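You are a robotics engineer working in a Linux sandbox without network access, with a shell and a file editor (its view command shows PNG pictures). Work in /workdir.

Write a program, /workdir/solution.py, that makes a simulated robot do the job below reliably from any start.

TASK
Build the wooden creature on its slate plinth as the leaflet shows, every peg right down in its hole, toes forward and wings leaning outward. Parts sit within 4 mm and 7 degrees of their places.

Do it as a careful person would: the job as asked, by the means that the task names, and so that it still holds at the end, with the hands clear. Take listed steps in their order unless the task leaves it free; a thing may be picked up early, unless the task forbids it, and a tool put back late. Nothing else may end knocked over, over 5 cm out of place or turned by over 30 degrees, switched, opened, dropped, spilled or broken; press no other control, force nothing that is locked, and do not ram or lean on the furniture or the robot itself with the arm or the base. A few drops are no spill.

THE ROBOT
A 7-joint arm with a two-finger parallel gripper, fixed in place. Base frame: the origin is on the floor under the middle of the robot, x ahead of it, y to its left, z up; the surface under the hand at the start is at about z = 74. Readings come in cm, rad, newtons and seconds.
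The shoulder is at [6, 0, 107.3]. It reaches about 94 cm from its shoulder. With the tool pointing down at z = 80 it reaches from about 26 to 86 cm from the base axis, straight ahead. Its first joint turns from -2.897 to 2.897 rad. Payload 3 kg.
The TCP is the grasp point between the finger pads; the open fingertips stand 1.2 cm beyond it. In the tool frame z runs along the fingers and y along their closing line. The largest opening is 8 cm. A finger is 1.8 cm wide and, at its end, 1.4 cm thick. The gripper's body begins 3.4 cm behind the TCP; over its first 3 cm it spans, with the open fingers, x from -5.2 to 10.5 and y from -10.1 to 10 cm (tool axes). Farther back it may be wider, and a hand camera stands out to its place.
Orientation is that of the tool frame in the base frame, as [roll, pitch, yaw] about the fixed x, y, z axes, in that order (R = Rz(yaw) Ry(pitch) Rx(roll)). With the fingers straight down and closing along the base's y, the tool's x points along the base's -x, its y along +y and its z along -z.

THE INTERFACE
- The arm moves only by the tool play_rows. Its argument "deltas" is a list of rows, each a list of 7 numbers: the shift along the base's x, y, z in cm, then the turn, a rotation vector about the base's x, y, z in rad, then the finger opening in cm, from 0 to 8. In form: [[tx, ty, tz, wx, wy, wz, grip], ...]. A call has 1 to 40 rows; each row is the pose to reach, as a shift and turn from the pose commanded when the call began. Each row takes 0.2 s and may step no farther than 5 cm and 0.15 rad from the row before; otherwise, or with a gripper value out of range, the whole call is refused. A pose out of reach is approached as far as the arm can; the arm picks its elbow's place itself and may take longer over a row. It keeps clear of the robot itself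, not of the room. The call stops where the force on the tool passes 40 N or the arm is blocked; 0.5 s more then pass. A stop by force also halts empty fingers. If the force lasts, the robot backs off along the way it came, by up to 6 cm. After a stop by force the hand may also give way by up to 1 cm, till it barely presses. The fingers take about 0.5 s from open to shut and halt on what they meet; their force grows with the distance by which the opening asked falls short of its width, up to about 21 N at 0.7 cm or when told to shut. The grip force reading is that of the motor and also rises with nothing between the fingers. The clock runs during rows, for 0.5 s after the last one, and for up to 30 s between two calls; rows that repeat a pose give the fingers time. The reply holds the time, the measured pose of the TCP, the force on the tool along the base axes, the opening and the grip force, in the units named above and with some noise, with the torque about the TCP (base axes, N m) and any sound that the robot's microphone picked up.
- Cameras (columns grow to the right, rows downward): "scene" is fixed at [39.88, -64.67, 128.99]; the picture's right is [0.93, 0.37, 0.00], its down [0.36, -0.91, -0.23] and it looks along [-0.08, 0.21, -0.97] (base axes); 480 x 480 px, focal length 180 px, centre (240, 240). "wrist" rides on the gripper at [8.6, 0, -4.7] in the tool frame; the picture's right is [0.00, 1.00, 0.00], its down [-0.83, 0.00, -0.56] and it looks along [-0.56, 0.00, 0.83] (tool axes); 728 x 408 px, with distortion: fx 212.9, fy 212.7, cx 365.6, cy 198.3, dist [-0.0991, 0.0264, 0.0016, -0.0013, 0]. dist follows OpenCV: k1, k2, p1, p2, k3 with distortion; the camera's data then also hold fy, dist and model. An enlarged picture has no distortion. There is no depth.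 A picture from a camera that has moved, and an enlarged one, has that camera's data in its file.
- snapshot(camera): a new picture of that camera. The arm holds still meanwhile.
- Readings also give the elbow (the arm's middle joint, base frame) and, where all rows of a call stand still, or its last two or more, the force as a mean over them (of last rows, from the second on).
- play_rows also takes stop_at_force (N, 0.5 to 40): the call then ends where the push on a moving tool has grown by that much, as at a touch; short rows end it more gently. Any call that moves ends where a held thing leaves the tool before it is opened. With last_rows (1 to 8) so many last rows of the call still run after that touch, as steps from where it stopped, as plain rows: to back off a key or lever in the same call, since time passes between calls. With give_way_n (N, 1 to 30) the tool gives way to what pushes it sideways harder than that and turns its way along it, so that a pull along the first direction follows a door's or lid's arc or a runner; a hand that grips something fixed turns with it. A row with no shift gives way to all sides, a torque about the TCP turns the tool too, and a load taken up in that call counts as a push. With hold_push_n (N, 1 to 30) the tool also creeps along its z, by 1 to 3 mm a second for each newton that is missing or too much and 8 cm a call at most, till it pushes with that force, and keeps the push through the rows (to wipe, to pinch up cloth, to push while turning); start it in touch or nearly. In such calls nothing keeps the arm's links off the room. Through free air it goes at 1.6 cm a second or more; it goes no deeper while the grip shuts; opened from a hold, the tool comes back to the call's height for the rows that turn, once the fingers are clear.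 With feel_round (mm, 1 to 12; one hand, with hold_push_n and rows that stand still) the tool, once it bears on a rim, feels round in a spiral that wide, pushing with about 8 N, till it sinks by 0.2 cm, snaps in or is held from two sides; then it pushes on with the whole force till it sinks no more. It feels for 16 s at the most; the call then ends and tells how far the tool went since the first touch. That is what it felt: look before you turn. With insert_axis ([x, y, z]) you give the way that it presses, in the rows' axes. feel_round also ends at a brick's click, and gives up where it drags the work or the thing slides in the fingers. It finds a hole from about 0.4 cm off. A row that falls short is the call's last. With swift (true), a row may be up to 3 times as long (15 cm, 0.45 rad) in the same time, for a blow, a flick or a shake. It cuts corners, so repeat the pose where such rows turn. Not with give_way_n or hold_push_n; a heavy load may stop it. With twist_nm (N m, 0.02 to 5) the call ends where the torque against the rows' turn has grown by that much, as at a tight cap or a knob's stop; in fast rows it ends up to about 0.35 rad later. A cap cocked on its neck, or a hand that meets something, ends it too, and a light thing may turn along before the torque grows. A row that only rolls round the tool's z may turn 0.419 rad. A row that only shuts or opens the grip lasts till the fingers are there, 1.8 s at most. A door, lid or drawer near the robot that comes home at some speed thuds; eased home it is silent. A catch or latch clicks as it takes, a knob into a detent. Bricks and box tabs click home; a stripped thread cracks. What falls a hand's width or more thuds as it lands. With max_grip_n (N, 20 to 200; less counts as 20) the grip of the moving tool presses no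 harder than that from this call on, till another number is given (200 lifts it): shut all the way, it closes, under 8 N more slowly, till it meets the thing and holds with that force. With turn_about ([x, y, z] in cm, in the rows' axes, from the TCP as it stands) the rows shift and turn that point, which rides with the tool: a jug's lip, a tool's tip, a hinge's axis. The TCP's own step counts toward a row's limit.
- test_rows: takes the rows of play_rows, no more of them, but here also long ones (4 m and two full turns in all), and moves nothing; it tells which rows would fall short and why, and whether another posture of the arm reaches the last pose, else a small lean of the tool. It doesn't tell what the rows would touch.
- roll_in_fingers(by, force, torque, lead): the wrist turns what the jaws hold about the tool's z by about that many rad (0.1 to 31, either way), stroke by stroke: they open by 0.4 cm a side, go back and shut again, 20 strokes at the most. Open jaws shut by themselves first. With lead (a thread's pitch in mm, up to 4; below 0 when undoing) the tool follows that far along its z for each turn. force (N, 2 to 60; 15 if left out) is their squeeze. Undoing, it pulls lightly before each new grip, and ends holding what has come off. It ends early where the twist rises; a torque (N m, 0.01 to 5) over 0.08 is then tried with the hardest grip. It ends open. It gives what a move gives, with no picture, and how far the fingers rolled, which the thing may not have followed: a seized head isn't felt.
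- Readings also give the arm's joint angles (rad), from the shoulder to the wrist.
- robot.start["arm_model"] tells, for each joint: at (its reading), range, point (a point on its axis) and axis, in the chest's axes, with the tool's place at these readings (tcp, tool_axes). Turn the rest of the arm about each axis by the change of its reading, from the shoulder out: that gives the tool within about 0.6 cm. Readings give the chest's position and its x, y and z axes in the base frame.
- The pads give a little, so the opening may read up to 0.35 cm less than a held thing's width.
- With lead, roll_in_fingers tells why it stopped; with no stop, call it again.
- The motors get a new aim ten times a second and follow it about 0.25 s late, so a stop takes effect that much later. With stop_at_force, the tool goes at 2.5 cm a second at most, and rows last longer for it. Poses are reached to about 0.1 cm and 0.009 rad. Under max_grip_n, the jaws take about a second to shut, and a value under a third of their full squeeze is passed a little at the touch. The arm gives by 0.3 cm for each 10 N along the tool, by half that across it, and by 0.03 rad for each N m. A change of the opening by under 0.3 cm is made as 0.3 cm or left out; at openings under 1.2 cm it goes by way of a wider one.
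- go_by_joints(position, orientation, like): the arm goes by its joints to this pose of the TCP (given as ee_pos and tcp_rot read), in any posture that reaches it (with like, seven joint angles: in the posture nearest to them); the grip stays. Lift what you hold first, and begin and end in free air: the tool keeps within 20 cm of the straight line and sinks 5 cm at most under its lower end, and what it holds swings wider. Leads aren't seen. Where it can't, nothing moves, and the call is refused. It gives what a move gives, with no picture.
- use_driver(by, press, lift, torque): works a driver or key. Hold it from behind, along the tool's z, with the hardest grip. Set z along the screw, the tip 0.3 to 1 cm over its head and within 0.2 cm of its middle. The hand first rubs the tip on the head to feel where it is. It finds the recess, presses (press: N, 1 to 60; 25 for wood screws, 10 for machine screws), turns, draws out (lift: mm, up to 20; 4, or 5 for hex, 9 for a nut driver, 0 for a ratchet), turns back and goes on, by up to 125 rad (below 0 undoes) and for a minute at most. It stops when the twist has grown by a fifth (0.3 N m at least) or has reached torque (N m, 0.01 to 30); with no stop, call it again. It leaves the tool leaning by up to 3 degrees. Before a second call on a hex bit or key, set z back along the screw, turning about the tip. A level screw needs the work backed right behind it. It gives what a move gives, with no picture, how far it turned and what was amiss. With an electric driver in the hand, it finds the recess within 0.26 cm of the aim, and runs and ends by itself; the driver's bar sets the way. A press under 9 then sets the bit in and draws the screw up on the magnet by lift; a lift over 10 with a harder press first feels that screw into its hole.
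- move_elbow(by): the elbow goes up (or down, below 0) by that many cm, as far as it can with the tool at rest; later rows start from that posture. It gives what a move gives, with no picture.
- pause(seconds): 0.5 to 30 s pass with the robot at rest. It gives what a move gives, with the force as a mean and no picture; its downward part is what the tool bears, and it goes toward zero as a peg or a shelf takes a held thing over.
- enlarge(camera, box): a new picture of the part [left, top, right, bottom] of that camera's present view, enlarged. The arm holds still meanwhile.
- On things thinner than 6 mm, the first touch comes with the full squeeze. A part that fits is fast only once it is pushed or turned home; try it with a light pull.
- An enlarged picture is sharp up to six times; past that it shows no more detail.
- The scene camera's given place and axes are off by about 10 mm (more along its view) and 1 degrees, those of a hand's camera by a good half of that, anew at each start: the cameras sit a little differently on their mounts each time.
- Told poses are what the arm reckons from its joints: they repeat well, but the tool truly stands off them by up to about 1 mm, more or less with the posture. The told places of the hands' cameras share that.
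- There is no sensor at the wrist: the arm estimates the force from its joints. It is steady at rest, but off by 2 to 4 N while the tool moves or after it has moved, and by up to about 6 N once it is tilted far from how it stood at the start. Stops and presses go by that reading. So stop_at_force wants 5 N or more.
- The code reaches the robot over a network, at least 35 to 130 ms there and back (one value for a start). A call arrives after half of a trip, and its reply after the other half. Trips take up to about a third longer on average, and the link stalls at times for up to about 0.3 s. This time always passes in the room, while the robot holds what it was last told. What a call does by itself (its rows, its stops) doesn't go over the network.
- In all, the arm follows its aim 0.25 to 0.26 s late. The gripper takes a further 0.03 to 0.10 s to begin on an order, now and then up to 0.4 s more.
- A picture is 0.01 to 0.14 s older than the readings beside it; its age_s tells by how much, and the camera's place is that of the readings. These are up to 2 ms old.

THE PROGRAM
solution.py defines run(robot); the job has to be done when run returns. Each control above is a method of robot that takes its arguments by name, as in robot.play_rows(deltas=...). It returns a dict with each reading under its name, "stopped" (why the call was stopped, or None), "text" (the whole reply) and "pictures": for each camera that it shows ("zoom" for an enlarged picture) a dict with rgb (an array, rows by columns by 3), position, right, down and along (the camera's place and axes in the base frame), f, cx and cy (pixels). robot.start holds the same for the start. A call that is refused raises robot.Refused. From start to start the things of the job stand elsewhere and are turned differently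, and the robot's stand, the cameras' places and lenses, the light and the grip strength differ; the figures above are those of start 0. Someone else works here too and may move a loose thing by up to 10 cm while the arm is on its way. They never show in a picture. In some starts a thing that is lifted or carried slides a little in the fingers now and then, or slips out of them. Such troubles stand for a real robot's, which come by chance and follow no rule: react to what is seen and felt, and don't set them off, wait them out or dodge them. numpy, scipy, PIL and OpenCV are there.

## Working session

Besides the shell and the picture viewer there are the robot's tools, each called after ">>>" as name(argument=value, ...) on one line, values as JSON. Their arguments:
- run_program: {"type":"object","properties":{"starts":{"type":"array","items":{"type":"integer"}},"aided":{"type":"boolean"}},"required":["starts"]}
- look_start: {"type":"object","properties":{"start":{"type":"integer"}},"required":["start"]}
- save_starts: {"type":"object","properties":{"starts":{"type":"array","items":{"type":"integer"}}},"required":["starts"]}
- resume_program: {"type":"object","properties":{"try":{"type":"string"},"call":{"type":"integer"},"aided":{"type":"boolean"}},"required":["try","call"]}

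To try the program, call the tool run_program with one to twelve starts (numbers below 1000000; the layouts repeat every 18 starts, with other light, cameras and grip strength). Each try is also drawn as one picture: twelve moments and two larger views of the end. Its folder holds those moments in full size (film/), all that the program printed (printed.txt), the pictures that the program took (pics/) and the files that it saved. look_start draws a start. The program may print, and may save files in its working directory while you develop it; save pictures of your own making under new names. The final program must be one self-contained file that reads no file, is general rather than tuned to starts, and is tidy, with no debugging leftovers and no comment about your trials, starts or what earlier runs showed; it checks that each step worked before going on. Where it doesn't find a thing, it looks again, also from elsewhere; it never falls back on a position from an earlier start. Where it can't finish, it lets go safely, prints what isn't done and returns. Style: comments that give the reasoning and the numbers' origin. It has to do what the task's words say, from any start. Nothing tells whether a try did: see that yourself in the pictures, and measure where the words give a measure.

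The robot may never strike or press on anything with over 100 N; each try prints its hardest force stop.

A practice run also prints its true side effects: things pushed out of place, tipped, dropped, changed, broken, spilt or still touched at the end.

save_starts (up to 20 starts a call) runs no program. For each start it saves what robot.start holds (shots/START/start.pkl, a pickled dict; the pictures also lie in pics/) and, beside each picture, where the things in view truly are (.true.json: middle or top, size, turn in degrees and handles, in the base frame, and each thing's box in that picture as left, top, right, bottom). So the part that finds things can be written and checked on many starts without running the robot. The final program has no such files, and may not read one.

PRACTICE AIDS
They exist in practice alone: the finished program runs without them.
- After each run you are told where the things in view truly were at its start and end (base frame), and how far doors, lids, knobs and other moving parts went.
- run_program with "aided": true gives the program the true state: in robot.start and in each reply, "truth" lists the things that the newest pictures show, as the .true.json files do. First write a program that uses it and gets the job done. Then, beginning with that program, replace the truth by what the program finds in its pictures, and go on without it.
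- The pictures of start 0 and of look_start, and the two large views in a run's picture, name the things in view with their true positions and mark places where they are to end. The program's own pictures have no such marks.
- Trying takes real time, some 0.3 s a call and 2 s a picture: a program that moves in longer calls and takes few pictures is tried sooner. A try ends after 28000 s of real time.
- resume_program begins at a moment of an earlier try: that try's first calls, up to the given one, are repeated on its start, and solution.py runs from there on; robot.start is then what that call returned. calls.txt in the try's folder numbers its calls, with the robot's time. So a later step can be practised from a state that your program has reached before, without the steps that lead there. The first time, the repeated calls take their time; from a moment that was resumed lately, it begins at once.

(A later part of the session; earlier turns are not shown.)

```bash
cd /workdir; cat dev/src/10_geometry.py dev/src/20_models.py
```

```text
"""Builds the wooden creature on its slate plinth, in the order of the leaflet.

Every part has a measured model. The wrist camera is calibrated on the plinth, the parts are
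found by colour and their models are fitted to the pictures' edges. For each part a grasp is
chosen that is clear of everything both where it lies and where it goes; if there is none, the
part is first stood in its holder on the parts board or laid down anew. Its place in the fingers
is measured before it is set in, and its seat is checked afterwards.

Units: cm, rad, N. Poses are 4 x 4 matrices. A part's own frame has x toward the creature's nose,
y to its left and z up, and its origin is where the part bears on the one below it.
"""
import functools
import itertools
import sys

import cv2
import numpy as np
from scipy.ndimage import grey_dilation
from scipy.optimize import least_squares
from scipy.spatial import ConvexHull
from scipy.spatial.transform import Rotation

EX, EY, EZ = np.eye(3)


class Trouble(Exception):
    """A step did not work; the caller may try it another way."""


# ---------------------------------------------------------------------------- geometry

def unit(v):
    v = np.asarray(v, float)
    return v / np.maximum(np.linalg.norm(v, axis=-1, keepdims=True), 1e-12)


def turn(vector):
    return cv2.Rodrigues(np.asarray(vector, float))[0]


def turn_vector(R):
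    return Rotation.from_matrix(R).as_rotvec()


def turn_onto(a, b):
    """The shortest turn that takes direction a onto direction b."""
    axis = np.cross(a, b)
    if np.linalg.norm(axis) < 1e-9:
        axis = np.cross(a, np.eye(3)[np.argmin(np.abs(a))])
    return turn(unit(axis) * np.arccos(np.clip(np.dot(unit(a), unit(b)), -1, 1)))


def level(azimuth):
    return np.array([np.cos(azimuth), np.sin(azimuth), 0])


def pose(p=(0, 0, 0), R=np.eye(3)):
    T = np.eye(4)
    T[:3, :3], T[:3, 3] = R, p
    return T


def inverse(T):
    return pose(-T[:3, :3].T @ T[:3, 3], T[:3, :3].T)


def carry(T, points):
    return np.asarray(points) @ T[:3, :3].T + T[:3, 3]


def shifted(T, by):
    return pose(T[:3, 3] + by, T[:3, :3])


def turned_about(T, R, centre):
    return pose(centre + R @ (T[:3, 3] - centre), R @ T[:3, :3])


def heading(T):
    return np.arctan2(T[1, 0], T[0, 0])


def between(A, B, t):
    R = turn(t * turn_vector(B[:3, :3] @ A[:3, :3].T)) @ A[:3, :3]
    return pose(A[:3, 3] + t * (B[:3, 3] - A[:3, 3]), R)


def apart(A, B):
    """Distance and angle between two poses."""
    cosine = ((A[:3, :3] * B[:3, :3]).sum() - 1) / 2
    return np.linalg.norm(A[:3, 3] - B[:3, 3]), np.arccos(np.clip(cosine, -1, 1))


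def convex_pieces(outline):
    """Cuts a counter-clockwise polygon into convex ones; gives lists of its corner numbers."""
    def left(a, b, c):
        (ux, uy), (vx, vy) = outline[b] - outline[a], outline[c] - outline[a]
        return ux * vy - uy * vx

    def split(ring):
        n = len(ring)
        hollow = [k for k in range(n) if left(ring[k - 1], ring[k], ring[(k + 1) % n]) < -1e-9]
        if not hollow:
            return [ring]
        ring = ring[hollow[0]:] + ring[:hollow[0]]
        a = ring[0]
        for k in sorted(range(2, n - 1), key=lambda k: np.linalg.norm(outline[ring[k]] - outline[a])):
            b = ring[k]
            inward = left(a, ring[1], b) > 0 or left(ring[-1], a, b) > 0
            crossed = any(left(a, b, c) * left(a, b, d) < 0 and left(c, d, a) * left(c, d, b) < 0
                          for c, d in zip(ring, ring[1:] + [a]))
            if inward and not crossed:
                return split(ring[:k + 1]) + split(ring[k:] + [a])
        return [ring]
    return split(list(range(len(outline))))


def rectangle(length, width, z, x=0.0, y=0.0):
    return np.array([[x + sx * length / 2, y + sy * width / 2, z]
                     for sx, sy in ((1, -1), (1, 1), (-1, 1), (-1, -1))])


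def circle(radius, z, x=0.0, y=0.0, n=20):
    a = np.arange(n) * 2 * np.pi / n
    return np.c_[x + radius * np.cos(a), y + radius * np.sin(a), np.full(n, z)]


def section(x, half, low, high, bevel=None):
    """A cross-section at x: a rectangle, or an octagon with its corners cut by bevel = (across, up)."""
    side = [(half, low), (half, high)]
    if bevel:
        side = [(half - bevel[0], low), (half, low + bevel[1]), (half, high - bevel[1]), (half - bevel[0], high)]
    return np.array([(x, y, z) for y, z in side] + [(x, -y, z) for y, z in side[::-1]])


def thinned(points, step):
    return points[np.unique(np.round(points / step), axis=0, return_index=True)[1]]


class Shape:
    """A rigid thing: convex pieces (to draw it and to hide things) and the edges that show.

    An edge is an OUTLINE, seen where one of its two faces is turned away from the camera, a RIM,
    where a face meets a dark hole, or a SEAM, where a peg leaves the painted wood.
    """
    OUTLINE, RIM, SEAM = range(3)

    def __init__(self, name, colour):
        self.name, self.colour, self.pieces, self.edges, self.peg_length = name, colour, [], [], 0.0

    def _edge(self, a, b, n1, n2, kind, colour, rounding=0.0):
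        self.edges.append((a, b, n1, n2, kind, colour or self.colour, rounding))

    def loft(self, rings, colour=None, rounding=0.0, pieces=None):
        """A solid through rings of corresponding corners, each counter-clockwise about the way on."""
        rings = np.asarray(rings, float)
        ahead = np.roll(rings, -1, 1)
        sides = unit(np.cross(ahead[1:] - rings[:-1], rings[1:] - ahead[:-1]))
        caps = unit(np.cross(rings, ahead).sum(1))
        faces = np.concatenate([-caps[:1, None] + 0 * sides[:1], sides, caps[-1:, None] + 0 * sides[:1]])
        for i, k in np.ndindex(rings.shape[:2]):
            self._edge(rings[i, k], ahead[i, k], faces[i, k], faces[i + 1, k], self.OUTLINE, colour, rounding)
            if i:
                self._edge(rings[i - 1, k], rings[i, k], faces[i, k - 1], faces[i, k], self.OUTLINE, colour, rounding)
        for corners in pieces or [slice(None)]:
            self.pieces.append((rings[:, corners].reshape(-1, 3), colour or self.colour))
        return self

    def box(self, xs, ys, zs, colour=None):
        return self.loft([rectangle(np.ptp(xs), np.ptp(ys), z, np.mean(xs), np.mean(ys)) for z in zs], colour)

    def plate(self, outline, thickness, colour=None, lean=0.0):
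        """A counter-clockwise (x, z) outline sawn from a board; lean is its shift in y per cm of height."""
        outline = np.asarray(outline, float)
        x, z = outline.T
        rings = [np.c_[x, side * thickness / 2 + lean * z, z] for side in (1, -1)]
        return self.loft(rings, colour, 0.08, convex_pieces(outline))

    def peg(self, length, width, root, tip, x=0.0):
        """A square peg from height root to height tip; its end is chamfered by 0.18 over 0.25 cm."""
        rings = [rectangle(length, width, root, x), rectangle(length, width, tip - np.sign(tip - root) * 0.25, x),
                 rectangle(length - 0.36, width - 0.36, tip, x)]
        self.loft(rings if tip > root else rings[::-1], "peg")
        for a, b in zip(rings[0], np.roll(rings[0], -1, 0)):
            self._edge(a, b, unit(np.cross(b - a, EZ)), np.sign(root - tip) * EZ, self.SEAM, "peg")
        return self

    def hole(self, ring):
        for a, b in zip(ring, np.roll(ring, -1, 0)):
            self._edge(a, b, EZ, unit(np.cross(EZ, b - a)), self.RIM, None)
        return self

    def done(self, step=0.15, pale=None):
        """Samples the edges and works out the pieces' planes. pale(x, z) tells where teal gives way to cream."""
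        a, b, n1, n2, kind, colour, rounding = map(np.array, zip(*self.edges))
        counts = np.ceil(np.linalg.norm(b - a, axis=1) / step).astype(int)
        k = np.repeat(np.arange(len(a)), counts)
        t = np.concatenate([(np.arange(n) + 0.5) / n for n in counts])[:, None]
        at, colour = a[k] + t * (b - a)[k], colour[k]
        if pale:
            colour = np.where(pale(at[:, 0], at[:, 2]) & (colour == "teal"), "any", colour)
        self.samples = dict(at=at, along=unit(b - a)[k], n1=n1[k], n2=n2[k], kind=kind[k], colour=colour,
                            rounding=rounding[k])
        self.hulls = [ConvexHull(p) for p, _ in self.pieces]
        self.planes = [np.unique(h.equations.round(5), axis=0) for h in self.hulls]
        self.corners = np.vstack([p for p, _ in self.pieces])
        self.patches = self.pieces
        self.middle = (self.corners.min(0) + self.corners.max(0)) / 2
        self.radius = np.linalg.norm(self.corners - self.middle, axis=1).max()
        cones = np.array([[*h.points[k], h.points.mean(0)] for h in self.hulls for k in h.simplices])
        self.centre_of_mass = np.average(cones.mean(1), 0, np.abs(np.linalg.det(cones[:, :3] - cones[:, 3:])))
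        return self

    @functools.lru_cache(maxsize=None)
    def skin(self, step):
        """Points on the surface, about a step apart."""
        points = []
        for hull in self.hulls:
            for corners in hull.points[hull.simplices]:
                n = int(1.5 * np.linalg.norm(corners - np.roll(corners, 1, 0), axis=1).max() / step) + 1
                i, j = np.triu_indices(n + 1)
                points.append(np.c_[i, j - i, n - j] / n @ corners)
        return np.vstack([self.corners, thinned(np.vstack(points), step)])

    def resting(self, down):
        """The way down once the shape is laid on a flat top with about that side down."""
        planes = ConvexHull(self.corners).equations
        height = -(planes[:, :3] @ self.centre_of_mass + planes[:, 3])
        for _ in range(4):      # it topples from facet to facet of its hull, toward the one below its weight
            down = planes[np.argmax(planes[:, :3] @ down / height), :3]
        return down

    def hides(self, eye, points, slack=0.03):
        """Which points are hidden from the eye by this shape (all in its own frame)."""
        hidden = np.zeros(len(points), bool)
        for planes in self.planes:
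            d0 = points @ planes[:, :3].T + planes[:, 3] + slack
            d1 = planes[:, :3] @ eye + planes[:, 3] + slack
            t = d0 / np.where(np.abs(d0 - d1) < 1e-9, 1e-9, d0 - d1)
            enter = np.where(d0 > 0, np.where(d1 > 0, 2, t), 0).max(1)
            leave = np.where((d0 <= 0) & (d1 > 0), t, 1).min(1)
            hidden |= enter < leave
        return hidden


class Thing:
    """A shape and where it is. into is the thing that its peg stands in; takes are a holder's parts."""

    def __init__(self, shape, T, into=None, takes=()):
        self.shape, self.T, self.into, self.takes, self.seat = shape, T, into, takes, None

    @property
    def middle(self):
        return carry(self.T, self.shape.middle)


# ---------------------------------------------------------------------------- the kit, as measured in close-ups

TABLE, MAT, PLINTH_HEIGHT = 74.0, 74.6, 2.6
PLAY = 0.08                     # a hole is so much wider than its peg
LEAN = 0.286                    # a wing leans outward by 16 degrees from its peg


def part(shape, rests, pinches, peg_length=0.0, pale=None):
    """Adds how a part may lie (ways down, the steady ones first) and where it may be pinched.

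    A pinch is a point, the closing line through it and a cost: 0 for broad parallel faces.
    """
    shape.done(pale=pale)
    shape.peg_length, shape.pinches = peg_length, pinches
    shape.steady = {"body": 5, "head": 4}.get(shape.name, 2)
    settled = [shape.resting(down) for down in rests]
    shape.rests = [s if s @ down > 0.7 else down for s, down in zip(settled, rests)]
    return shape


def raised(degrees):
    """The x axis, raised toward z."""
    return turn(-np.radians(degrees) * EY) @ EX


def wing(name, side):
    shape = Shape(name, "purple").plate(
        [(-1.26, 0), (1.28, 0), (1.4, 1.89), (0.91, 4.36), (-0.09, 6.5), (-2.3, 7.7), (-5.32, 7.88), (-4.29, 6.4),
         (-4.67, 5.04), (-3.28, 4.7), (-3.18, 3.23), (-1.89, 2.8), (-1.29, 1.28)], 0.6, lean=side * LEAN)
    normal = unit(EY - side * LEAN * EZ)
    return part(shape.peg(1.8, 0.6, 0, -1.8), (EY, -EY),
                [((x, side * LEAN * z, z), line, cost) for x, z, line, cost in (
                    (-0.2, 4.2, normal, 0), (-1.0, 5.6, normal, 0), (0, 0.9, EX, 0.4), (-1.1, 3.9, raised(7), 0.4))], 1.8)


def crest(name, colour, outline, peg):
    height = outline[4][1]
    return part(Shape(name, colour).plate(outline, 0.68).peg(peg, 0.68, 0, -1.8), (EY, -EY),
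                [((-0.1, 0, 0.42 * height), EY, 0), ((-0.05, 0, 0.25 * height), raised(6), 1)], 1.8)


def ruff_ring(z):
    """Twelve lobes, each traced by four corners."""
    return circle(1, z, n=48) * np.c_[np.tile([[2.61], [2.52], [2.3], [2.52]], (12, 2)), np.ones(48)]


def body():
    shape = Shape("body", "teal").loft([section(*s, bevel=(0.5, 0.69)) for s in (
        (-6.89, 2.35, 1.74, 3.24), (-6.53, 2.56, 0.92, 4.15), (-5.68, 2.78, 0.21, 5), (-4.08, 2.8, 0, 5),
        (5.76, 2.8, 0, 5), (6.38, 2.6, 0.43, 4.42), (6.89, 2.5, 1.37, 3.73))])
    for length, width, x, y in ((1.4, 1.2, 4.35, 0), (1.8, 0.6, 1.45, 1.6), (1.8, 0.6, 1.45, -1.6),
                                (1.4, 0.7, -0.56, 0), (0.9, 0.7, -2.71, 0), (1.2, 1.0, -4.65, 0)):
        shape.hole(rectangle(length + PLAY, width + PLAY, 5, x, y))
    # It is too long to be rolled over in the fingers, so from its side or back it goes by way of standing on its chest.
    return part(shape, (-EZ, EZ, EY, -EY, EX), [((0.1, 0, 3.3), EY, 0), ((-3.5, 0, 3.3), EY, 0.5)],
                1.1, lambda x, z: (x > 6) & (z < 4) | (z < 1.2) & (x > -4))


def head():
    shape = Shape("head", "teal").loft([section(x - HEAD_HOLE, *s) for x, *s in (
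        (-3.39, 1.19, 0.7, 2.63), (-2.79, 1.9, 0, 3.4), (-0.12, 1.9, 0, 3.4), (2.91, 1.19, 0.21, 2.01),
        (3.39, 0.89, 0.6, 1.51))], rounding=0.08)
    for y in (-1.05, 1.05):
        shape.hole(circle(0.44, 3.4, HORN_X, y))
    return part(shape, (-EZ, EZ, EY, -EY, -EX),
                [((-1.1 - HEAD_HOLE, 0, 1.9), EY, 0), ((-1.1 - HEAD_HOLE, 0, 1.7), EZ, 0.3),
                 ((-HEAD_HOLE, 0, 1.1), EX, 1)], 1.2, lambda x, z: (x + HEAD_HOLE > -0.3) & (z < 0.9))


HEAD_HOLE = -1.45               # the hole under the head, from the head's middle
HORN_X = -1.81 - HEAD_HOLE
BODY_X = -0.1                   # the body's middle over the plinth's

FRONT_LEG = part(
    Shape("front leg", "teal").plate([(-1, 0), (1.6, 0), (1.4, 0.7), (0.6, 1), (0.5, 2), (0.92, 3.4), (1, 4.6),
                                      (-1.38, 4.6), (-1.4, 3.8), (-1, 2.4), (-1.1, 1)], 1.4)
    .peg(1, 1, 0, -1.2).peg(1, 1, 4.6, 5.7, -0.2), (EY, -EY, -EZ, EZ, EX, -EX),
    [((-0.2, 0, 4.1), raised(-2), 0.1), ((-0.2, 0, 3.9), EY, 0), ((-0.2, 0, 5.1), EX, 0.5), ((-0.2, 0, 5.1), EY, 0.5)],
    1.2, lambda x, z: (x > 0.3) & (z < 0.65))
HIND_LEG = part(
    Shape("hind leg", "teal").plate([(-1.2, 0), (2.15, 0), (1.9, 0.73), (0.4, 0.93), (0.3, 1.7), (1.4, 2.73),
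                                     (1.8, 3.8), (1.6, 4.6), (-2, 4.6), (-2.3, 3.65), (-2.1, 2.6), (-1.33, 1.62),
                                     (-1.4, 0.8)], 1.4)
    .peg(1.6, 1, 0, -1.2).peg(1.6, 1, 4.6, 5.7, -0.2), (EY, -EY, -EZ, EZ, EX, -EX),
    [((-0.25, 0, 3.65), raised(13), 0.4), ((-0.27, 0, 3.7), raised(-18), 0.4), ((-0.2, 0, 3.8), EY, 0),
     ((-0.2, 0, 5.1), EX, 0.3), ((-0.2, 0, 5.1), EY, 0.2)], 1.2, lambda x, z: (x > 0.7) & (z < 0.65))
NECK = part(
    Shape("neck", "teal").loft([rectangle(2.6, 2.43, 0), rectangle(2.64, 2.5, 1.55, 0.85),
                                rectangle(2.25, 2.15, 3.2, 1.58)], rounding=0.15)
    .peg(1.4, 1.2, 0, -1.8).peg(1, 1, 3.2, 5.2, 1.6), (EY, -EY, -EZ, EZ, EX, -EX),
    [((1.6, 0, 4.1), EX, 0), ((1.6, 0, 4.1), EY, 0.2), ((0.8, 0, 1.3), EY, 0.4), ((0.85, 0, 1.5), raised(-29), 0.6)],
    1.8, lambda x, z: x - 0.43 * z > 0.6)
# The neck's cream front takes up a third of it, too much to be passed over when its colours are drawn.
NECK.patches = NECK.pieces[1:] + [(np.vstack([rectangle(1.95, 2.43, 0, -0.32), rectangle(1.9, 2.5, 1.55, 0.45),
                                              rectangle(1.6, 2.15, 3.2, 1.25)]), "teal"),
                                  (np.vstack([rectangle(0.65, 2.43, 0, 0.98), rectangle(0.75, 2.5, 1.55, 1.8),
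                                              rectangle(0.65, 2.15, 3.2, 2.38)]), "pale")]
TAIL = part(
    Shape("tail", "teal").plate([(-1.3, 0), (0.83, 0), (0.23, 1.21), (-1.66, 1.56), (-2.83, 2.19), (-3.32, 3.3),
                                 (-4.6, 3.0), (-4.06, 1.51), (-2.74, 0.36)], 1.2)
    .plate([(-4.6, 3.2), (-3.35, 3.25), (-2.1, 4.96), (-3.06, 5.15), (-2.65, 6.99), (-3.79, 6.35), (-4.51, 8.05),
            (-4.99, 6.33), (-6.13, 7.05), (-5.57, 5.19), (-6.63, 5.32), (-5.64, 3.58)], 1.2, "orange")
    .peg(1.2, 1, 0, -1.8), (EY, -EY),
    [((-0.5, 0, 0.8), EY, 0), ((-1.8, 0, 1.0), EY, 0.2), ((-3.5, 0, 2.3), EY, 0.3), ((-4.2, 0, 4.6), EY, 0.2),
     ((-4.1, 0, 3.2), EX, 1)], 1.8)
RED_CREST = crest("red crest", "red", [(-0.98, 0), (0.98, 0), (0.8, 1.33), (0.04, 2.48), (-0.86, 3.18), (-1.17, 1.38)], 1.4)
ORANGE_CREST = crest("orange crest", "orange",
                     [(-0.73, 0), (0.73, 0), (0.66, 0.92), (0.06, 1.73), (-0.61, 2.2), (-0.81, 1.06)], 0.9)
LEFT_WING, RIGHT_WING = wing("left wing", 1), wing("right wing", -1)
HORN = part(
    Shape("horn", "cream").loft([circle(r, z) for r, z in ((0.73, 0), (0.73, 1.2), (0.43, 2.55), (0.15, 3.5))])
    .loft([circle(r, z) for r, z in ((0.11, -1.3), (0.4, -0.9), (0.4, 0))]), (-EY,), [((0, 0, 0.6), EX, 0)], 1.3)
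RUFF = part(Shape("ruff", "yellow").loft([ruff_ring(0), ruff_ring(0.8)]).hole(rectangle(1.06, 1.06, 0.8)), (-EZ,),
            [((0, 0, 0.4), EY, 0), ((0, 0, 0.4), EX, 0)], 2.0)
BODY, HEAD, WINGS = body(), head(), (LEFT_WING, RIGHT_WING)

PLINTH = Shape("plinth", "any").box((-8.5, 8.5), (-4.8, 4.8), (-PLINTH_HEIGHT, 0))
for hole_length, hole_x, hole_y in ((1, 4, 1.5), (1, 4, -1.5), (1.6, -3.4, 1.5), (1.6, -3.4, -1.5)):
    PLINTH.hole(rectangle(hole_length + PLAY, 1 + PLAY, 0, hole_x, hole_y))
PLINTH.done()

# The leaflet's steps. A seat is a part, what bears it, and its place on that.
STEPS = [
    [(FRONT_LEG, PLINTH, (4, 1.5, 0)), (FRONT_LEG, PLINTH, (4, -1.5, 0))],
    [(HIND_LEG, PLINTH, (-3.4, 1.5, 0)), (HIND_LEG, PLINTH, (-3.4, -1.5, 0))],
    [(BODY, PLINTH, (BODY_X, 0, 4.6))],
    [(RED_CREST, BODY, (-0.56, 0, 5))],
    [(ORANGE_CREST, BODY, (-2.71, 0, 5))],
    [(TAIL, BODY, (-4.65, 0, 5))],
    [(NECK, BODY, (4.35, 0, 5))],
    [(LEFT_WING, BODY, (1.45, 1.6, 5)), (RIGHT_WING, BODY, (1.45, -1.6, 5))],
    [(RUFF, NECK, (1.6, 0, 3.2))],
    [(HEAD, NECK, (1.6, 0, 4.0))],
    [(HORN, HEAD, (HORN_X, 1.05, 3.4)), (HORN, HEAD, (HORN_X, -1.05, 3.4))],
]
KIT = [seat[0] for step in STEPS for seat in step]
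UNDER = {BODY: (FRONT_LEG, HIND_LEG), HEAD: (RUFF,)}        # what else a part rests on


def holder(length, width, height, round_hole=False):
    """A block on the board whose top, like a seat, is at its origin."""
    shape = Shape("holder", "holder").box((-length / 2, length / 2), (-width / 2, width / 2), (-height, 0))
    shape.hole(circle(0.44, 0) if round_hole else rectangle(length - 1.5, width - 1.1, 0))
    return shape.done()


def board_fittings(board):
    """The holders of the parts board. Its frame is on the mat, under the middle of the plinth's place."""
    return [Thing(holder(*size), board @ pose((x, y, size[2])), None, takes) for takes, size, places in (
        ((FRONT_LEG,), (2.57, 2.18, 1.2), ((14.5, -6.5), (22, -6.5))),
        ((HIND_LEG,), (3.17, 2.18, 1.2), ((-15, -6.5), (-23.5, -6.5))),
        ((LEFT_WING, RIGHT_WING), (3.38, 1.77, 1.8), ((-27, -16.5), (29.5, -16.5))),
        ((HORN,), (1.97, 1.97, 1.3, True), ((32.5, 2.5), (30.5, -6.5))),
        ((NECK,), (2.98, 2.38, 1.8), ((16, -16.5),)),
        ((TAIL,), (2.77, 2.18, 1.8), ((-13, -16.5),)),
        ((RED_CREST,), (2.97, 1.88, 1.8), ((-32, -6.5),)),
        ((ORANGE_CREST,), (2.47, 1.88, 1.8), ((-32.5, 2.5),)),
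        ((RUFF,), (2.6, 2.6, 0.9), ((25.5, 2.5),))) for x, y in places]


BOARD_X, BOARD_Y = (-38, 38), (-22.5, 7.5)
BOARD = (Shape("board", "grey").box(BOARD_X, BOARD_Y, (TABLE - MAT, 0))
         .box((-37.9, -36.7), (-13.5, -1.5), (0, 1.8), "holder").box((36.7, 37.9), (-13.5, -1.5), (0, 1.8), "holder")
         .done(1.0))
# The leaflet leans against the wall behind the board. Beyond the board's ends stand other things.
SURROUNDINGS = (Shape("surroundings", "any")
                .loft([rectangle(44, 40, -0.6, 4.7, -45), rectangle(44, 21, 26.5, 4.7, -54.5)])
                .box((-90, 90), (-70, -46), (-0.6, 90)).box((-90, -44.5), (-14, 12), (-0.6, 4.5))
                .box((-90, -37), (-46, -27.5), (-0.6, 3)).box((48, 90), (-46, -20), (-0.6, 12)).done(10.0))

# The gripper in the tool frame; a finger's y starts at its pad's face.
PAD_X, PAD_Z, EYE = 0.9, (-0.5, 1.2), (8.6, 0, -4.7)
FINGER = (Shape("finger", "any").box((-PAD_X, PAD_X), (0, 1.4), PAD_Z)
          .loft([rectangle(2.1, 0.9, -2.1, 0, 1.95), rectangle(1.8, 0.6, -0.5, 0, 1.1)])
          .box((-1.05, 1.05), (1.2, 2.4), (-3.4, -2.1)).done(1.0))
HAND = (Shape("hand", "any").box((-2, 2), (-10.1, 10.1), (-10.8, -3.4)).box((-5.2, -2), (-1.5, 1.5), (-8.1, -4.3))
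        .box((7.1, 10.5), (-1.3, 1.3), (-8.1, -4.8)).box((2, 7.7), (-1.3, 1.3), (-10, -6))
        .box((-7.3, 7.3), (-7.3, 7.3), (-16, -11)).done(5.0))
PALM = Shape("palm", "any").box((-2, 2), (-10.1, 10.1), (-10.8, -3.4)).done(5.0)


def finger_poses(opening):
    return pose((0, opening / 2, 0)), pose((0, -opening / 2, 0), turn(np.pi * EZ))
```

```bash
cd /workdir; cat dev/src/40_planning.py
```

```text
# ---------------------------------------------------------------------------- room to move

class Heights:
    """How high things stand on and around the board, widened by several margins.

    The hand always comes from above, so all that is under a thing's top counts as taken.
    """
    CELL, LOW, SIZE = 0.125, np.array([-70.0, -55.0]), np.array([1120, 880])
    MARGINS = np.array([0.1, 0.25, 0.5, 0.9, 1.5, 2.2])
    ARM_MARGINS = np.array([0.5, 1.5, 3.0])
    RISES = np.array([0.05, 0.07, 0.35, 0.63, 1.05, 1.54])      # heights are better known than places

    def __init__(self, board, things, under=None):
        self.board, self.into = board, inverse(board)
        if under is None:
            self.layers = np.zeros((len(self.MARGINS), *self.SIZE), np.float32)
            self.layers += (TABLE - MAT + self.RISES)[:, None, None]
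        else:
            self.layers = under.layers.copy()
        for thing in things:
            for (corners, _), planes in zip(thing.shape.pieces, thing.shape.planes):
                T = self.into @ thing.T
                self._add(carry(T, corners), planes @ inverse(T))

    def plus(self, things):
        return Heights(self.board, things, self)

    def _add(self, corners, planes):
        low, high = (np.clip((v - self.LOW) / self.CELL, 0, self.SIZE).astype(int)
                     for v in (corners.min(0)[:2] - 2.5, corners.max(0)[:2] + 2.5))
        if np.any(high <= low):
            return
        x, y = (self.LOW[i] + (np.arange(low[i], high[i]) + 0.5) * self.CELL for i in (0, 1))
        top, bottom = np.full((len(x), len(y)), corners[:, 2].max()), -np.inf
        for a, b, c, d in planes:
            z = -(a * x[:, None] + b * y + d - 0.01) / (c if abs(c) > 1e-4 else 1e-4)
            top, bottom = (np.minimum(top, z), bottom) if c > -1e-4 else (top, np.maximum(bottom, z))
        top = np.where((top > bottom) & (top > corners[:, 2].min()), top, -99).astype(np.float32)
        for layer, margin, rise in zip(self.layers, self.MARGINS, self.RISES):
            disc = cv2.getStructuringElement(cv2.MORPH_ELLIPSE, (2 * round(margin / self.CELL) + 1,) * 2)
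            patch = layer[low[0]:high[0], low[1]:high[1]]
            np.maximum(patch, cv2.dilate(top, disc) + rise, out=patch)

    def _cells(self, local):
        i, j = (np.clip((local[..., k] - float(self.LOW[k])) / self.CELL, 0, int(self.SIZE[k]) - 1).astype(np.int32) for k in (0, 1))
        return i * int(self.SIZE[1]) + j

    def top(self, points, layer=0):
        """The height of what stands at these places, or within that layer's margin of them."""
        cells = self._cells(carry(self.into, points))
        return self.layers[layer].ravel()[cells] - self.RISES[layer] + self.board[2, 3]

    def room(self, poses, points):
        """For each pose, the widest margin that all the points keep; 0 if they keep none."""
        if len(poses) > 1000:       # a few at a time, to spare memory
            return np.concatenate([self.room(poses[k:k + 1000], points) for k in range(0, len(poses), 1000)])
        poses, points = np.float32(self.into @ np.asarray(poses)), np.float32(points)
        kept = np.full(len(poses), len(self.MARGINS))
        for some in (points[::12], points):     # a few points rule out most poses, and fast
            free = np.flatnonzero(kept)
            local = poses[free, :3, :3] @ some.T + poses[free, :3, 3:]
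            cells, z = self._cells(np.moveaxis(local, 1, -1)), local[:, 2]
            for k, layer in enumerate(self.layers):
                clear = (z > layer.ravel()[cells]).all(1) & (kept[free] > k)
                kept[free[~clear]] = k
                free, cells, z = free[clear], cells[clear], z[clear]
        return np.r_[0, self.MARGINS][kept]

    def balls(self):
        """On a 1 cm grid, how low the middle of one of the arm's balls may come, for each of ARM_MARGINS."""
        tops = self.layers[0].reshape(self.SIZE[0] // 8, 8, -1, 8).max((1, 3))
        lows = []
        for radius in Kinematics.BALL + self.ARM_MARGINS:
            x, y = np.mgrid[-int(radius):int(radius) + 1, -int(radius):int(radius) + 1]
            squared = radius ** 2 - x ** 2 - y ** 2
            lows.append(grey_dilation(tops, footprint=squared > 0, structure=np.sqrt(np.abs(squared))))
        return np.array(lows)

    def arm_room(self, centres):
        """For each posture, how many of the margins all of its balls keep."""
        local = carry(self.into, centres)
        i, j = np.moveaxis(np.clip((local[..., :2] - self.LOW).astype(int), 0, self.SIZE // 8 - 1), -1, 0)
        return (local[..., 2] > self.balls[:, i, j]).all(-1).sum(0)

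    def finger_room(self, poses, opening):
        room = np.full(len(poses), np.inf)
        for side in finger_poses(0):
            fingers, free = poses @ side, room > 0
            fingers[:, :3, 3] += fingers[:, :3, 1] * np.reshape(opening, (-1, 1)) / 2
            room[free] = np.minimum(room[free], self.room(fingers[free], FINGER.skin(0.4)))
        return room

    def gripper_room(self, poses, opening):
        """The hand's body is sampled coarsely, so 0.4 cm of its margin do not count."""
        poses = np.asarray(poses)
        room = self.finger_room(poses, opening)
        room[room > 0] = np.clip(self.room(poses[room > 0], HAND.skin(1.2)) - 0.4, 0, room[room > 0])
        return room


class Kinematics:
    """The arm's model, to tell beforehand how well it reaches a pose."""
    SHOULDER = np.array([6.0, 0.0, 107.3])
    BALL = 5.3                  # the links are covered with balls of this radius
    # The forearm's balls, back from the wrist and to the left: it bends round the wrist on that side.
    FOREARM = np.array([(38, 0), (32, 0), (26, 0), (21, 0.5), (16, 1.5), (16, 4.5), (11, 3), (11, 6), (5.5, 4.5),
                        (5.5, 7.5), (0, -1), (0, 4.5), (0, 8.5)])

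    def __init__(self, start):
        model, axes, chest = start["arm_model"], np.array(start["chest axes"]).T, np.array(start["chest position"])
        self.at, (self.low, self.high) = np.array(model["at"]), np.array(model["range"]).T.copy()
        self.low[3] = 0.45      # here the elbow is stretched; beyond, it would bend the other way
        self.points, self.axes = np.array(model["point"]) @ axes.T + chest, unit(np.array(model["axis"]) @ axes.T)
        self.tool = pose(axes @ model["tcp"] + chest, Rotation.from_matrix(axes @ np.array(model["tool_axes"]).T).as_matrix())
        self.cross = np.array([np.cross(np.eye(3), axis) for axis in self.axes])
        _, _, (points,), (axes,) = self.forward(np.array([(0, 0.5, 0, 1.7, 0, 0.9, 0)]))
        self.back, self.left = np.sign(axes[4] @ (points[3] - points[4])), np.sign(axes[5] @ EY)

    def forward(self, q):
        """For many postures: the tool's place and axes, and the joints' points and axes."""
        R, t, points, axes = np.tile(np.eye(3), (len(q), 1, 1)), np.zeros((len(q), 3)), [], []
        for point, axis, K, angle in zip(self.points, self.axes, self.cross, (q - self.at).T[..., None, None]):
            points.append(R @ point + t)
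            axes.append(R @ axis)
            R = R @ (np.eye(3) + np.sin(angle) * K + (1 - np.cos(angle)) * (K @ K))
            t = points[-1] - R @ point
        return R @ self.tool[:3, 3] + t, R @ self.tool[:3, :3], np.stack(points, 1), np.stack(axes, 1)

    def solve(self, poses, q, steps, elbow_up=False):
        """Goes from the postures q by the least joint motion, as the robot does; also tells which got there."""
        for step in range(steps + 1):
            p, R, points, axes = self.forward(q)
            turns = turn_vector(poses[:, :3, :3] @ R.transpose(0, 2, 1))
            error = np.c_[(poses[:, :3, 3] - p) / 30, turns][..., None]     # 30 cm count as much as a radian
            if step == steps or not elbow_up and np.abs(error).max() < 1e-3:
                break
            J = np.concatenate([np.cross(axes, p[:, None] - points) / 30, axes], 2).transpose(0, 2, 1)
            ease = np.zeros((len(q), 7, 1))
            if elbow_up and step < steps - 3:
                ease[:, :3, 0] = 0.1 * np.cross(axes[:, :3], points[:, 3:4] - points[:, :3])[..., 2]
            JT = J.transpose(0, 2, 1)
            inverted = JT @ np.linalg.inv(J @ JT + 1e-4 * np.eye(6))
            move = (inverted @ error + np.clip(ease - inverted @ (J @ ease), -0.2, 0.2))[..., 0]
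            move *= 0.5 / np.maximum(np.abs(move).max(1), 0.5)[:, None]
            q = np.clip(q + move, self.low + 0.08, self.high - 0.08)
        return q, np.linalg.norm(error[..., 0], axis=1) < 0.005

    def strain(self, q, heights):
        """How near postures come to the joints' limits and the links to things; infinite where they would touch."""
        p, R, points, axes = self.forward(q)
        forearm = points[:, None, 4] + (self.FOREARM * (self.back, self.left)) @ axes[:, 4:6]
        wrist = p[:, None] - np.array([[17], [21], [25]]) * R[:, None, :, 2]
        near = np.array([np.inf, 1.5, 0.4, 0])[heights.arm_room(np.concatenate([forearm, wrist], 1))]
        tight = np.maximum(0, 0.5 - np.minimum(q - self.low, self.high - q))
        stretched = np.maximum(0, 1.15 - q[:, 3])           # from here on, less than 4 cm of reach are left
        return near + 6 * (tight ** 2).sum(1) + 3 * stretched ** 2 + 0.12 * q[:, 4] ** 2

    def reach(self, poses, heights):
        """The easiest posture with the elbow up for each pose, out of three ways to set the wrist, and its strain."""
        poses, wrists = np.asarray(poses), np.array([(0, 0.9), (1.5, 0.9), (-1.5, 0.9)])
        many, (twist, bend) = np.repeat(poses, len(wrists), 0), np.tile(wrists, (len(poses), 1)).T
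        azimuth = np.arctan2(many[:, 1, 3], many[:, 0, 3] - self.SHOULDER[0])
        q = np.tile([0, 0.5, 0, 1.7, 0, 0, (self.low[6] + self.high[6]) / 2], (len(many), 1))
        q[:, 0], q[:, 4], q[:, 5] = azimuth, twist, bend
        _, R, _, axes = self.forward(q)
        q[:, 6] += (turn_vector(many[:, :3, :3] @ R.transpose(0, 2, 1)) * axes[:, 6]).sum(1).clip(-2.6, 2.6)
        q, there = self.solve(many, q, 20, elbow_up=True)
        strain = np.where(there, self.strain(q, heights), np.inf).reshape(len(poses), -1)
        return q.reshape(len(poses), -1, 7)[np.arange(len(poses)), strain.argmin(1)], strain.min(1)


# ---------------------------------------------------------------------------- grasps

GAP = 0.3                       # each finger passes a part by at least this much


def spare(shape, into):
    """How far above its place a part in a rough grasp may have to be let go. A crest drops the rest of the way into a hole."""
    return 0.2 if not into else 1.2 if shape in (RED_CREST, ORANGE_CREST) else 0.0


class Grasps:
    """Ways to hold a part: the tool's poses in the part's frame, with widths and costs.

    Firm grasps square the part up between the pads; the others will do to shift it, but not to build it in.
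    Grasps of the same way differ by a small shift only.
    """

    def __init__(self, found, firm):
        self.poses, self.widths, self.costs, ways = map(np.array, zip(*found))
        self.ways, self.firm = np.unique(ways, axis=0, return_inverse=True)[1].ravel(), firm
        self.dev_pinches = ways[:, 0]  # DEV


def pad_places(skin, width):
    """Places of the pads about a pinch, with how poor their hold is there. The skin is in the tool's frame."""
    x, y, z = skin.T
    out = np.abs(y) - width / 2
    faces = [skin[(out > -0.09) & (side * y > 0)] for side in (1, -1)]
    proud, wide, high = skin[out > 0.07], skin[out > GAP - 0.1], skin[z < -2.9 + 0.3]
    for dx, dz in itertools.product((0, 0.25, -0.25, 0.5, -0.5, 0.75, -0.75), (0, -0.35, -0.6, -0.75, -0.9, -1.05)):
        def under_pad(points, margin, back=PAD_Z[0]):
            return ((np.abs(points[:, 0] - dx) < PAD_X + margin) & (points[:, 2] - dz < PAD_Z[1] + margin)
                    & (points[:, 2] - dz > back - margin))
        rise, aside = dz - high[:, 2], high[:, 0] - dx
        if (under_pad(proud, 0.08).any() or under_pad(wide, 0.08, -9).any()
                or np.any((rise > 2.9) & (np.abs(aside) < 2.5) | (rise > 3.8) & (aside > -5.7))):
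            continue
        # The pads' corners count less: there the hold depends on how well the part was located.
        area = min(under_pad(f, 0).sum() + under_pad(f, -0.2).sum() for f in faces) * 0.12 ** 2 / 2
        if area > 0.15:
            yield (dx, 0, dz), 0.55 / (area + 0.1) + 0.3 * np.hypot(dx, dz + 0.35)


@functools.lru_cache(maxsize=None)
def firm_grasps(shape):
    """The pads on each of the part's pinches, coming from all round."""
    skin, found = shape.skin(0.12), []
    for pinch, (centre, line, cost) in enumerate(shape.pinches):
        across = (skin - centre) @ line
        near = np.linalg.norm(np.cross(skin - centre, line), axis=1) < 0.35
        low, high = across[near].min(), across[near].max()
        centre, width = centre + line * (low + high) / 2, high - low
        first = unit(np.cross(line, np.cross(line, EZ if abs(line[2]) < 0.9 else EY)))
        # A push on the peg tries to turn the part about the closing line, which only friction resists.
        cost += 0.3 * abs(np.cross(centre, EZ) @ line)
        for step, side in itertools.product(range(48), (1, -1)):
            approach = turn(line * step * np.pi / 24) @ first
            T = pose(centre, np.c_[np.cross(side * line, approach), side * line, approach])
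            # A wing that the camera sees edge-on can't be measured in the fingers.
            blind = (shape in WINGS) * ramp(-abs(unit(carry(T, EYE) - centre) @ shape.pinches[0][1]), -0.45, -0.2)
            found += [(T @ pose(shift), width, cost + poor + blind, (pinch, step, side))
                      for shift, poor in pad_places(carry(inverse(T), skin), width)]
    return Grasps(found, True)


def holding_places(skin, cell=0.1):
    """Tries the pads all over a part, whose skin is given in the tool's axes; gives places, widths and costs.

    They hold where the two spots that they touch lie opposite, the part does not taper much there,
    and it lies well within the pads: with less than 0.35 cm of overlap, they ride up over its edge.
    """
    low = skin[:, ::2].min(0) - 1.3
    cells = np.round((skin[:, ::2] - low) / cell).astype(int)
    size, pad = cells.max(0) + 14, np.ones((19, 18))        # rows run along the tool's x, columns along its z
    flat, touches, spots, taper, bulge, shallow = np.ravel_multi_index(cells.T, size), [], [], 0, 0, False
    for y in (skin[:, 1], -skin[:, 1]):
        relief = np.full(size.prod(), y.min() - 1)
        np.maximum.at(relief, flat, y)
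        relief = np.float32(relief.reshape(size))
        touch = cv2.dilate(relief, pad, anchor=(5, 9))
        weight = np.exp((y - y.max()) / 0.05)
        total, x, z = (cv2.sepFilter2D(np.bincount(flat, weight * v, size.prod()).reshape(size), -1, pad[0], pad[:, 0],
                                       anchor=(5, 9), borderType=cv2.BORDER_CONSTANT) for v in (1, skin[:, 0], skin[:, 2]))
        touches.append(touch)
        spots.append(np.stack([x, z]) / (total + 1e-300))
        # How the touch changes if the pad is 0.3 cm off, and what the pad has to pass on its way in.
        taper = np.maximum(taper, cv2.morphologyEx(touch, cv2.MORPH_GRADIENT, np.ones((7, 5))))
        bulge = np.maximum(bulge, np.maximum.accumulate(touch, 1) - touch)
        shallow = shallow | np.array([touch - cv2.dilate(relief, pad[2:-2, :-short], anchor=(5, 7)) > 0.2 for short in (4, 5, 7)])
    width = sum(touches)
    skew = np.linalg.norm(spots[0] - spots[1], axis=0) / np.maximum(width, 0.1)
    good = (width > 0.5) & (width < 8 - 2 * GAP) & (taper < 0.35) & (skew < 0.35) & (bulge < 0.1) & ~shallow[0]
    i, j = np.nonzero(good[:, :round((1.3 + 2.9) / cell)])  # any deeper, and the part would meet the palm
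    places = np.c_[low[0] + i * cell, (touches[0] - touches[1])[i, j] / 2, low[1] + j * cell]
    return places, width[i, j], 0.8 + 4 * taper[i, j] + 3 * skew[i, j] + 0.4 * shallow[1:, i, j].sum(0)


@functools.lru_cache(maxsize=6)
def rough_holds(shape, axes):
    """For each attitude of the hand, its holding places about the centre of mass of a part with these axes."""
    skin, holds = (shape.skin(0.1) - shape.centre_of_mass) @ np.reshape(axes, (3, 3)).T, []
    for yaw, roll, pitch in itertools.product(np.arange(24) * np.pi / 24, np.arange(-3, 4) * 0.17, np.arange(-4, 5) * 0.2):
        R = turn(yaw * EZ) @ turn(roll * EX) @ turn(pitch * EY + np.pi * EY)
        places, widths, costs = holding_places(skin @ R)
        some = np.round(places[:, 0] / 0.1) % 2 == 0        # across the fingers, every other one will do
        holds.append((R, places[some], widths[some], costs[some] + 0.1 * np.abs(places[some, 0])))
    return holds


def rough_grasps(thing, heights):
    """Ways to lift a part out of a tight place: for each attitude of the hand, the best few that the fingers fit."""
    centre, found = carry(thing.T, thing.shape.centre_of_mass), []
    for way, (R, places, widths, costs) in enumerate(rough_holds(thing.shape, tuple(thing.T[:3, :3].ravel()))):
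        tools = np.tile(pose(R=R), (len(places), 1, 1))
        tools[:, :3, 3] = centre + places @ R.T
        room = heights.finger_room(tools, widths + 2 * GAP)
        order = np.argsort(costs + 0.1 / np.maximum(room, 0.01))
        order = order[room[order] > 0]
        cells = np.floor(places[:, ::2] / thing.shape.radius * (4, 9))      # one for each of these is enough
        for k in order[np.unique(cells[order], axis=0, return_index=True)[1]]:
            found += [(inverse(thing.T) @ tools[k] @ flip, widths[k], costs[k], (-1, way, side, int(places[k, 0] // 2)))
                      for side, flip in enumerate(finger_poses(0))]
    return Grasps(found, False) if found else None


class Station:
    """A pose of a part, where it is or is to be, with the cost of each grasp there."""

    def __init__(self, shape, T, heights, kinematics, into=None, grasps=None, before=0.0, most=None):
        """into is the thing that takes the part's peg here.

        Given what the grasps have cost before, only so many of the most promising are worked out.
        """
        grasps = grasps or firm_grasps(shape)
        self.T, self.into, self.grasps = T, into, grasps
        # A horn is round, so it can be taken, and set in, turned any way about its axis.
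        spins = [pose(R=turn(EZ * a)) for a in np.arange(24 if shape is HORN and grasps.firm else 1) * np.pi / 12]
        tools = np.stack([T @ spin @ grasps.poses for spin in spins])
        tilt = np.arccos(np.clip(-tools[..., 2, 2], -1, 1))
        roll = np.abs(tools[..., 2, 1])
        costs = np.where((tilt < 1.6) & (roll < 0.55) & np.isfinite(before), 0.6 * tilt ** 2 + 2 * roll ** 2, np.inf)
        costs[costs + before > np.sort(costs + before, None)[:most][-1]] = np.inf
        spin, grasp = np.nonzero(np.isfinite(costs))
        room = np.full(len(grasp), np.inf)
        for back in (0, 1.5, 4):
            free = room > 0
            backed = tools[spin[free], grasp[free]] @ pose((0, 0, -back))
            room[free] = np.minimum(room[free], heights.gripper_room(backed, grasps.widths[grasp[free]] + 2 * GAP))
        costs[spin, grasp] += np.where(room > 0, 0.1 / np.maximum(room, 0.01), np.inf)
        spin, grasp = np.nonzero(np.isfinite(costs))
        if len(grasp):
            _, first, same = np.unique(spin * len(grasps.ways) + grasps.ways[grasp], return_index=True, return_inverse=True)
            lowest = tools[spin[first], grasp[first]].copy()
            lowest[:, 2, 3] -= 0.3
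            q, strain = kinematics.reach(lowest, heights)
            # The hand has to get there and away again, with the part and without it.
            away = lowest @ pose((0, 0, -4))
            away[:, 2, 3] += 2
            q, there = kinematics.solve(away, q, 6)
            costs[spin, grasp] += ((strain + np.where(there, kinematics.strain(q, heights), np.inf)) / 2)[same]
        self.tools, self.costs = tools[costs.argmin(0), np.arange(costs.shape[1])], costs.min(0)


class Move:
    """The cheapest grasp that suits two stations. The cost takes in the move itself, and what is to follow."""

    def __init__(self, here, there, onward=0.0):
        grasps = here.grasps
        costs = 2.5 + grasps.costs + here.costs + there.costs + onward
        k = costs.argmin()
        self.cost, self.width, self.firm, self.into = costs[k], grasps.widths[k], grasps.firm, there.into
        self.risk = grasps.costs[k] + here.costs[k] if np.isfinite(self.cost) else np.inf       # that of the taking alone
        self.on_part = inverse(here.T) @ here.tools[k]
        self.goal = there.tools[k] @ inverse(self.on_part)
        self.dev = f"{self.cost:.1f} p{grasps.dev_pinches[k]} w{self.width:.1f} g{grasps.costs[k]:.1f} t{np.degrees(np.arccos(-here.tools[k][2, 2].clip(-1, 1))):.0f}/{np.degrees(np.arccos(-there.tools[k][2, 2].clip(-1, 1))):.0f} c{here.costs[k]:.1f}/{there.costs[k]:.1f} {there.into.shape.name if there.into else 'table'}"  # DEV


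def cheapest(moves):
    return min(moves, key=lambda move: move.cost)


def costs_onward(stops, goal):
    """For each stop, the cost of the way from it to the goal, by up to two other stops."""
    rest = {stop: Move(stop, goal).cost for stop in stops}
    for _ in range(2):
        rest = {stop: min([rest[stop]] + [Move(stop, on, rest[on]).cost for on in stops if rest[on] < rest[stop]])
                for stop in stops}
    return rest
```

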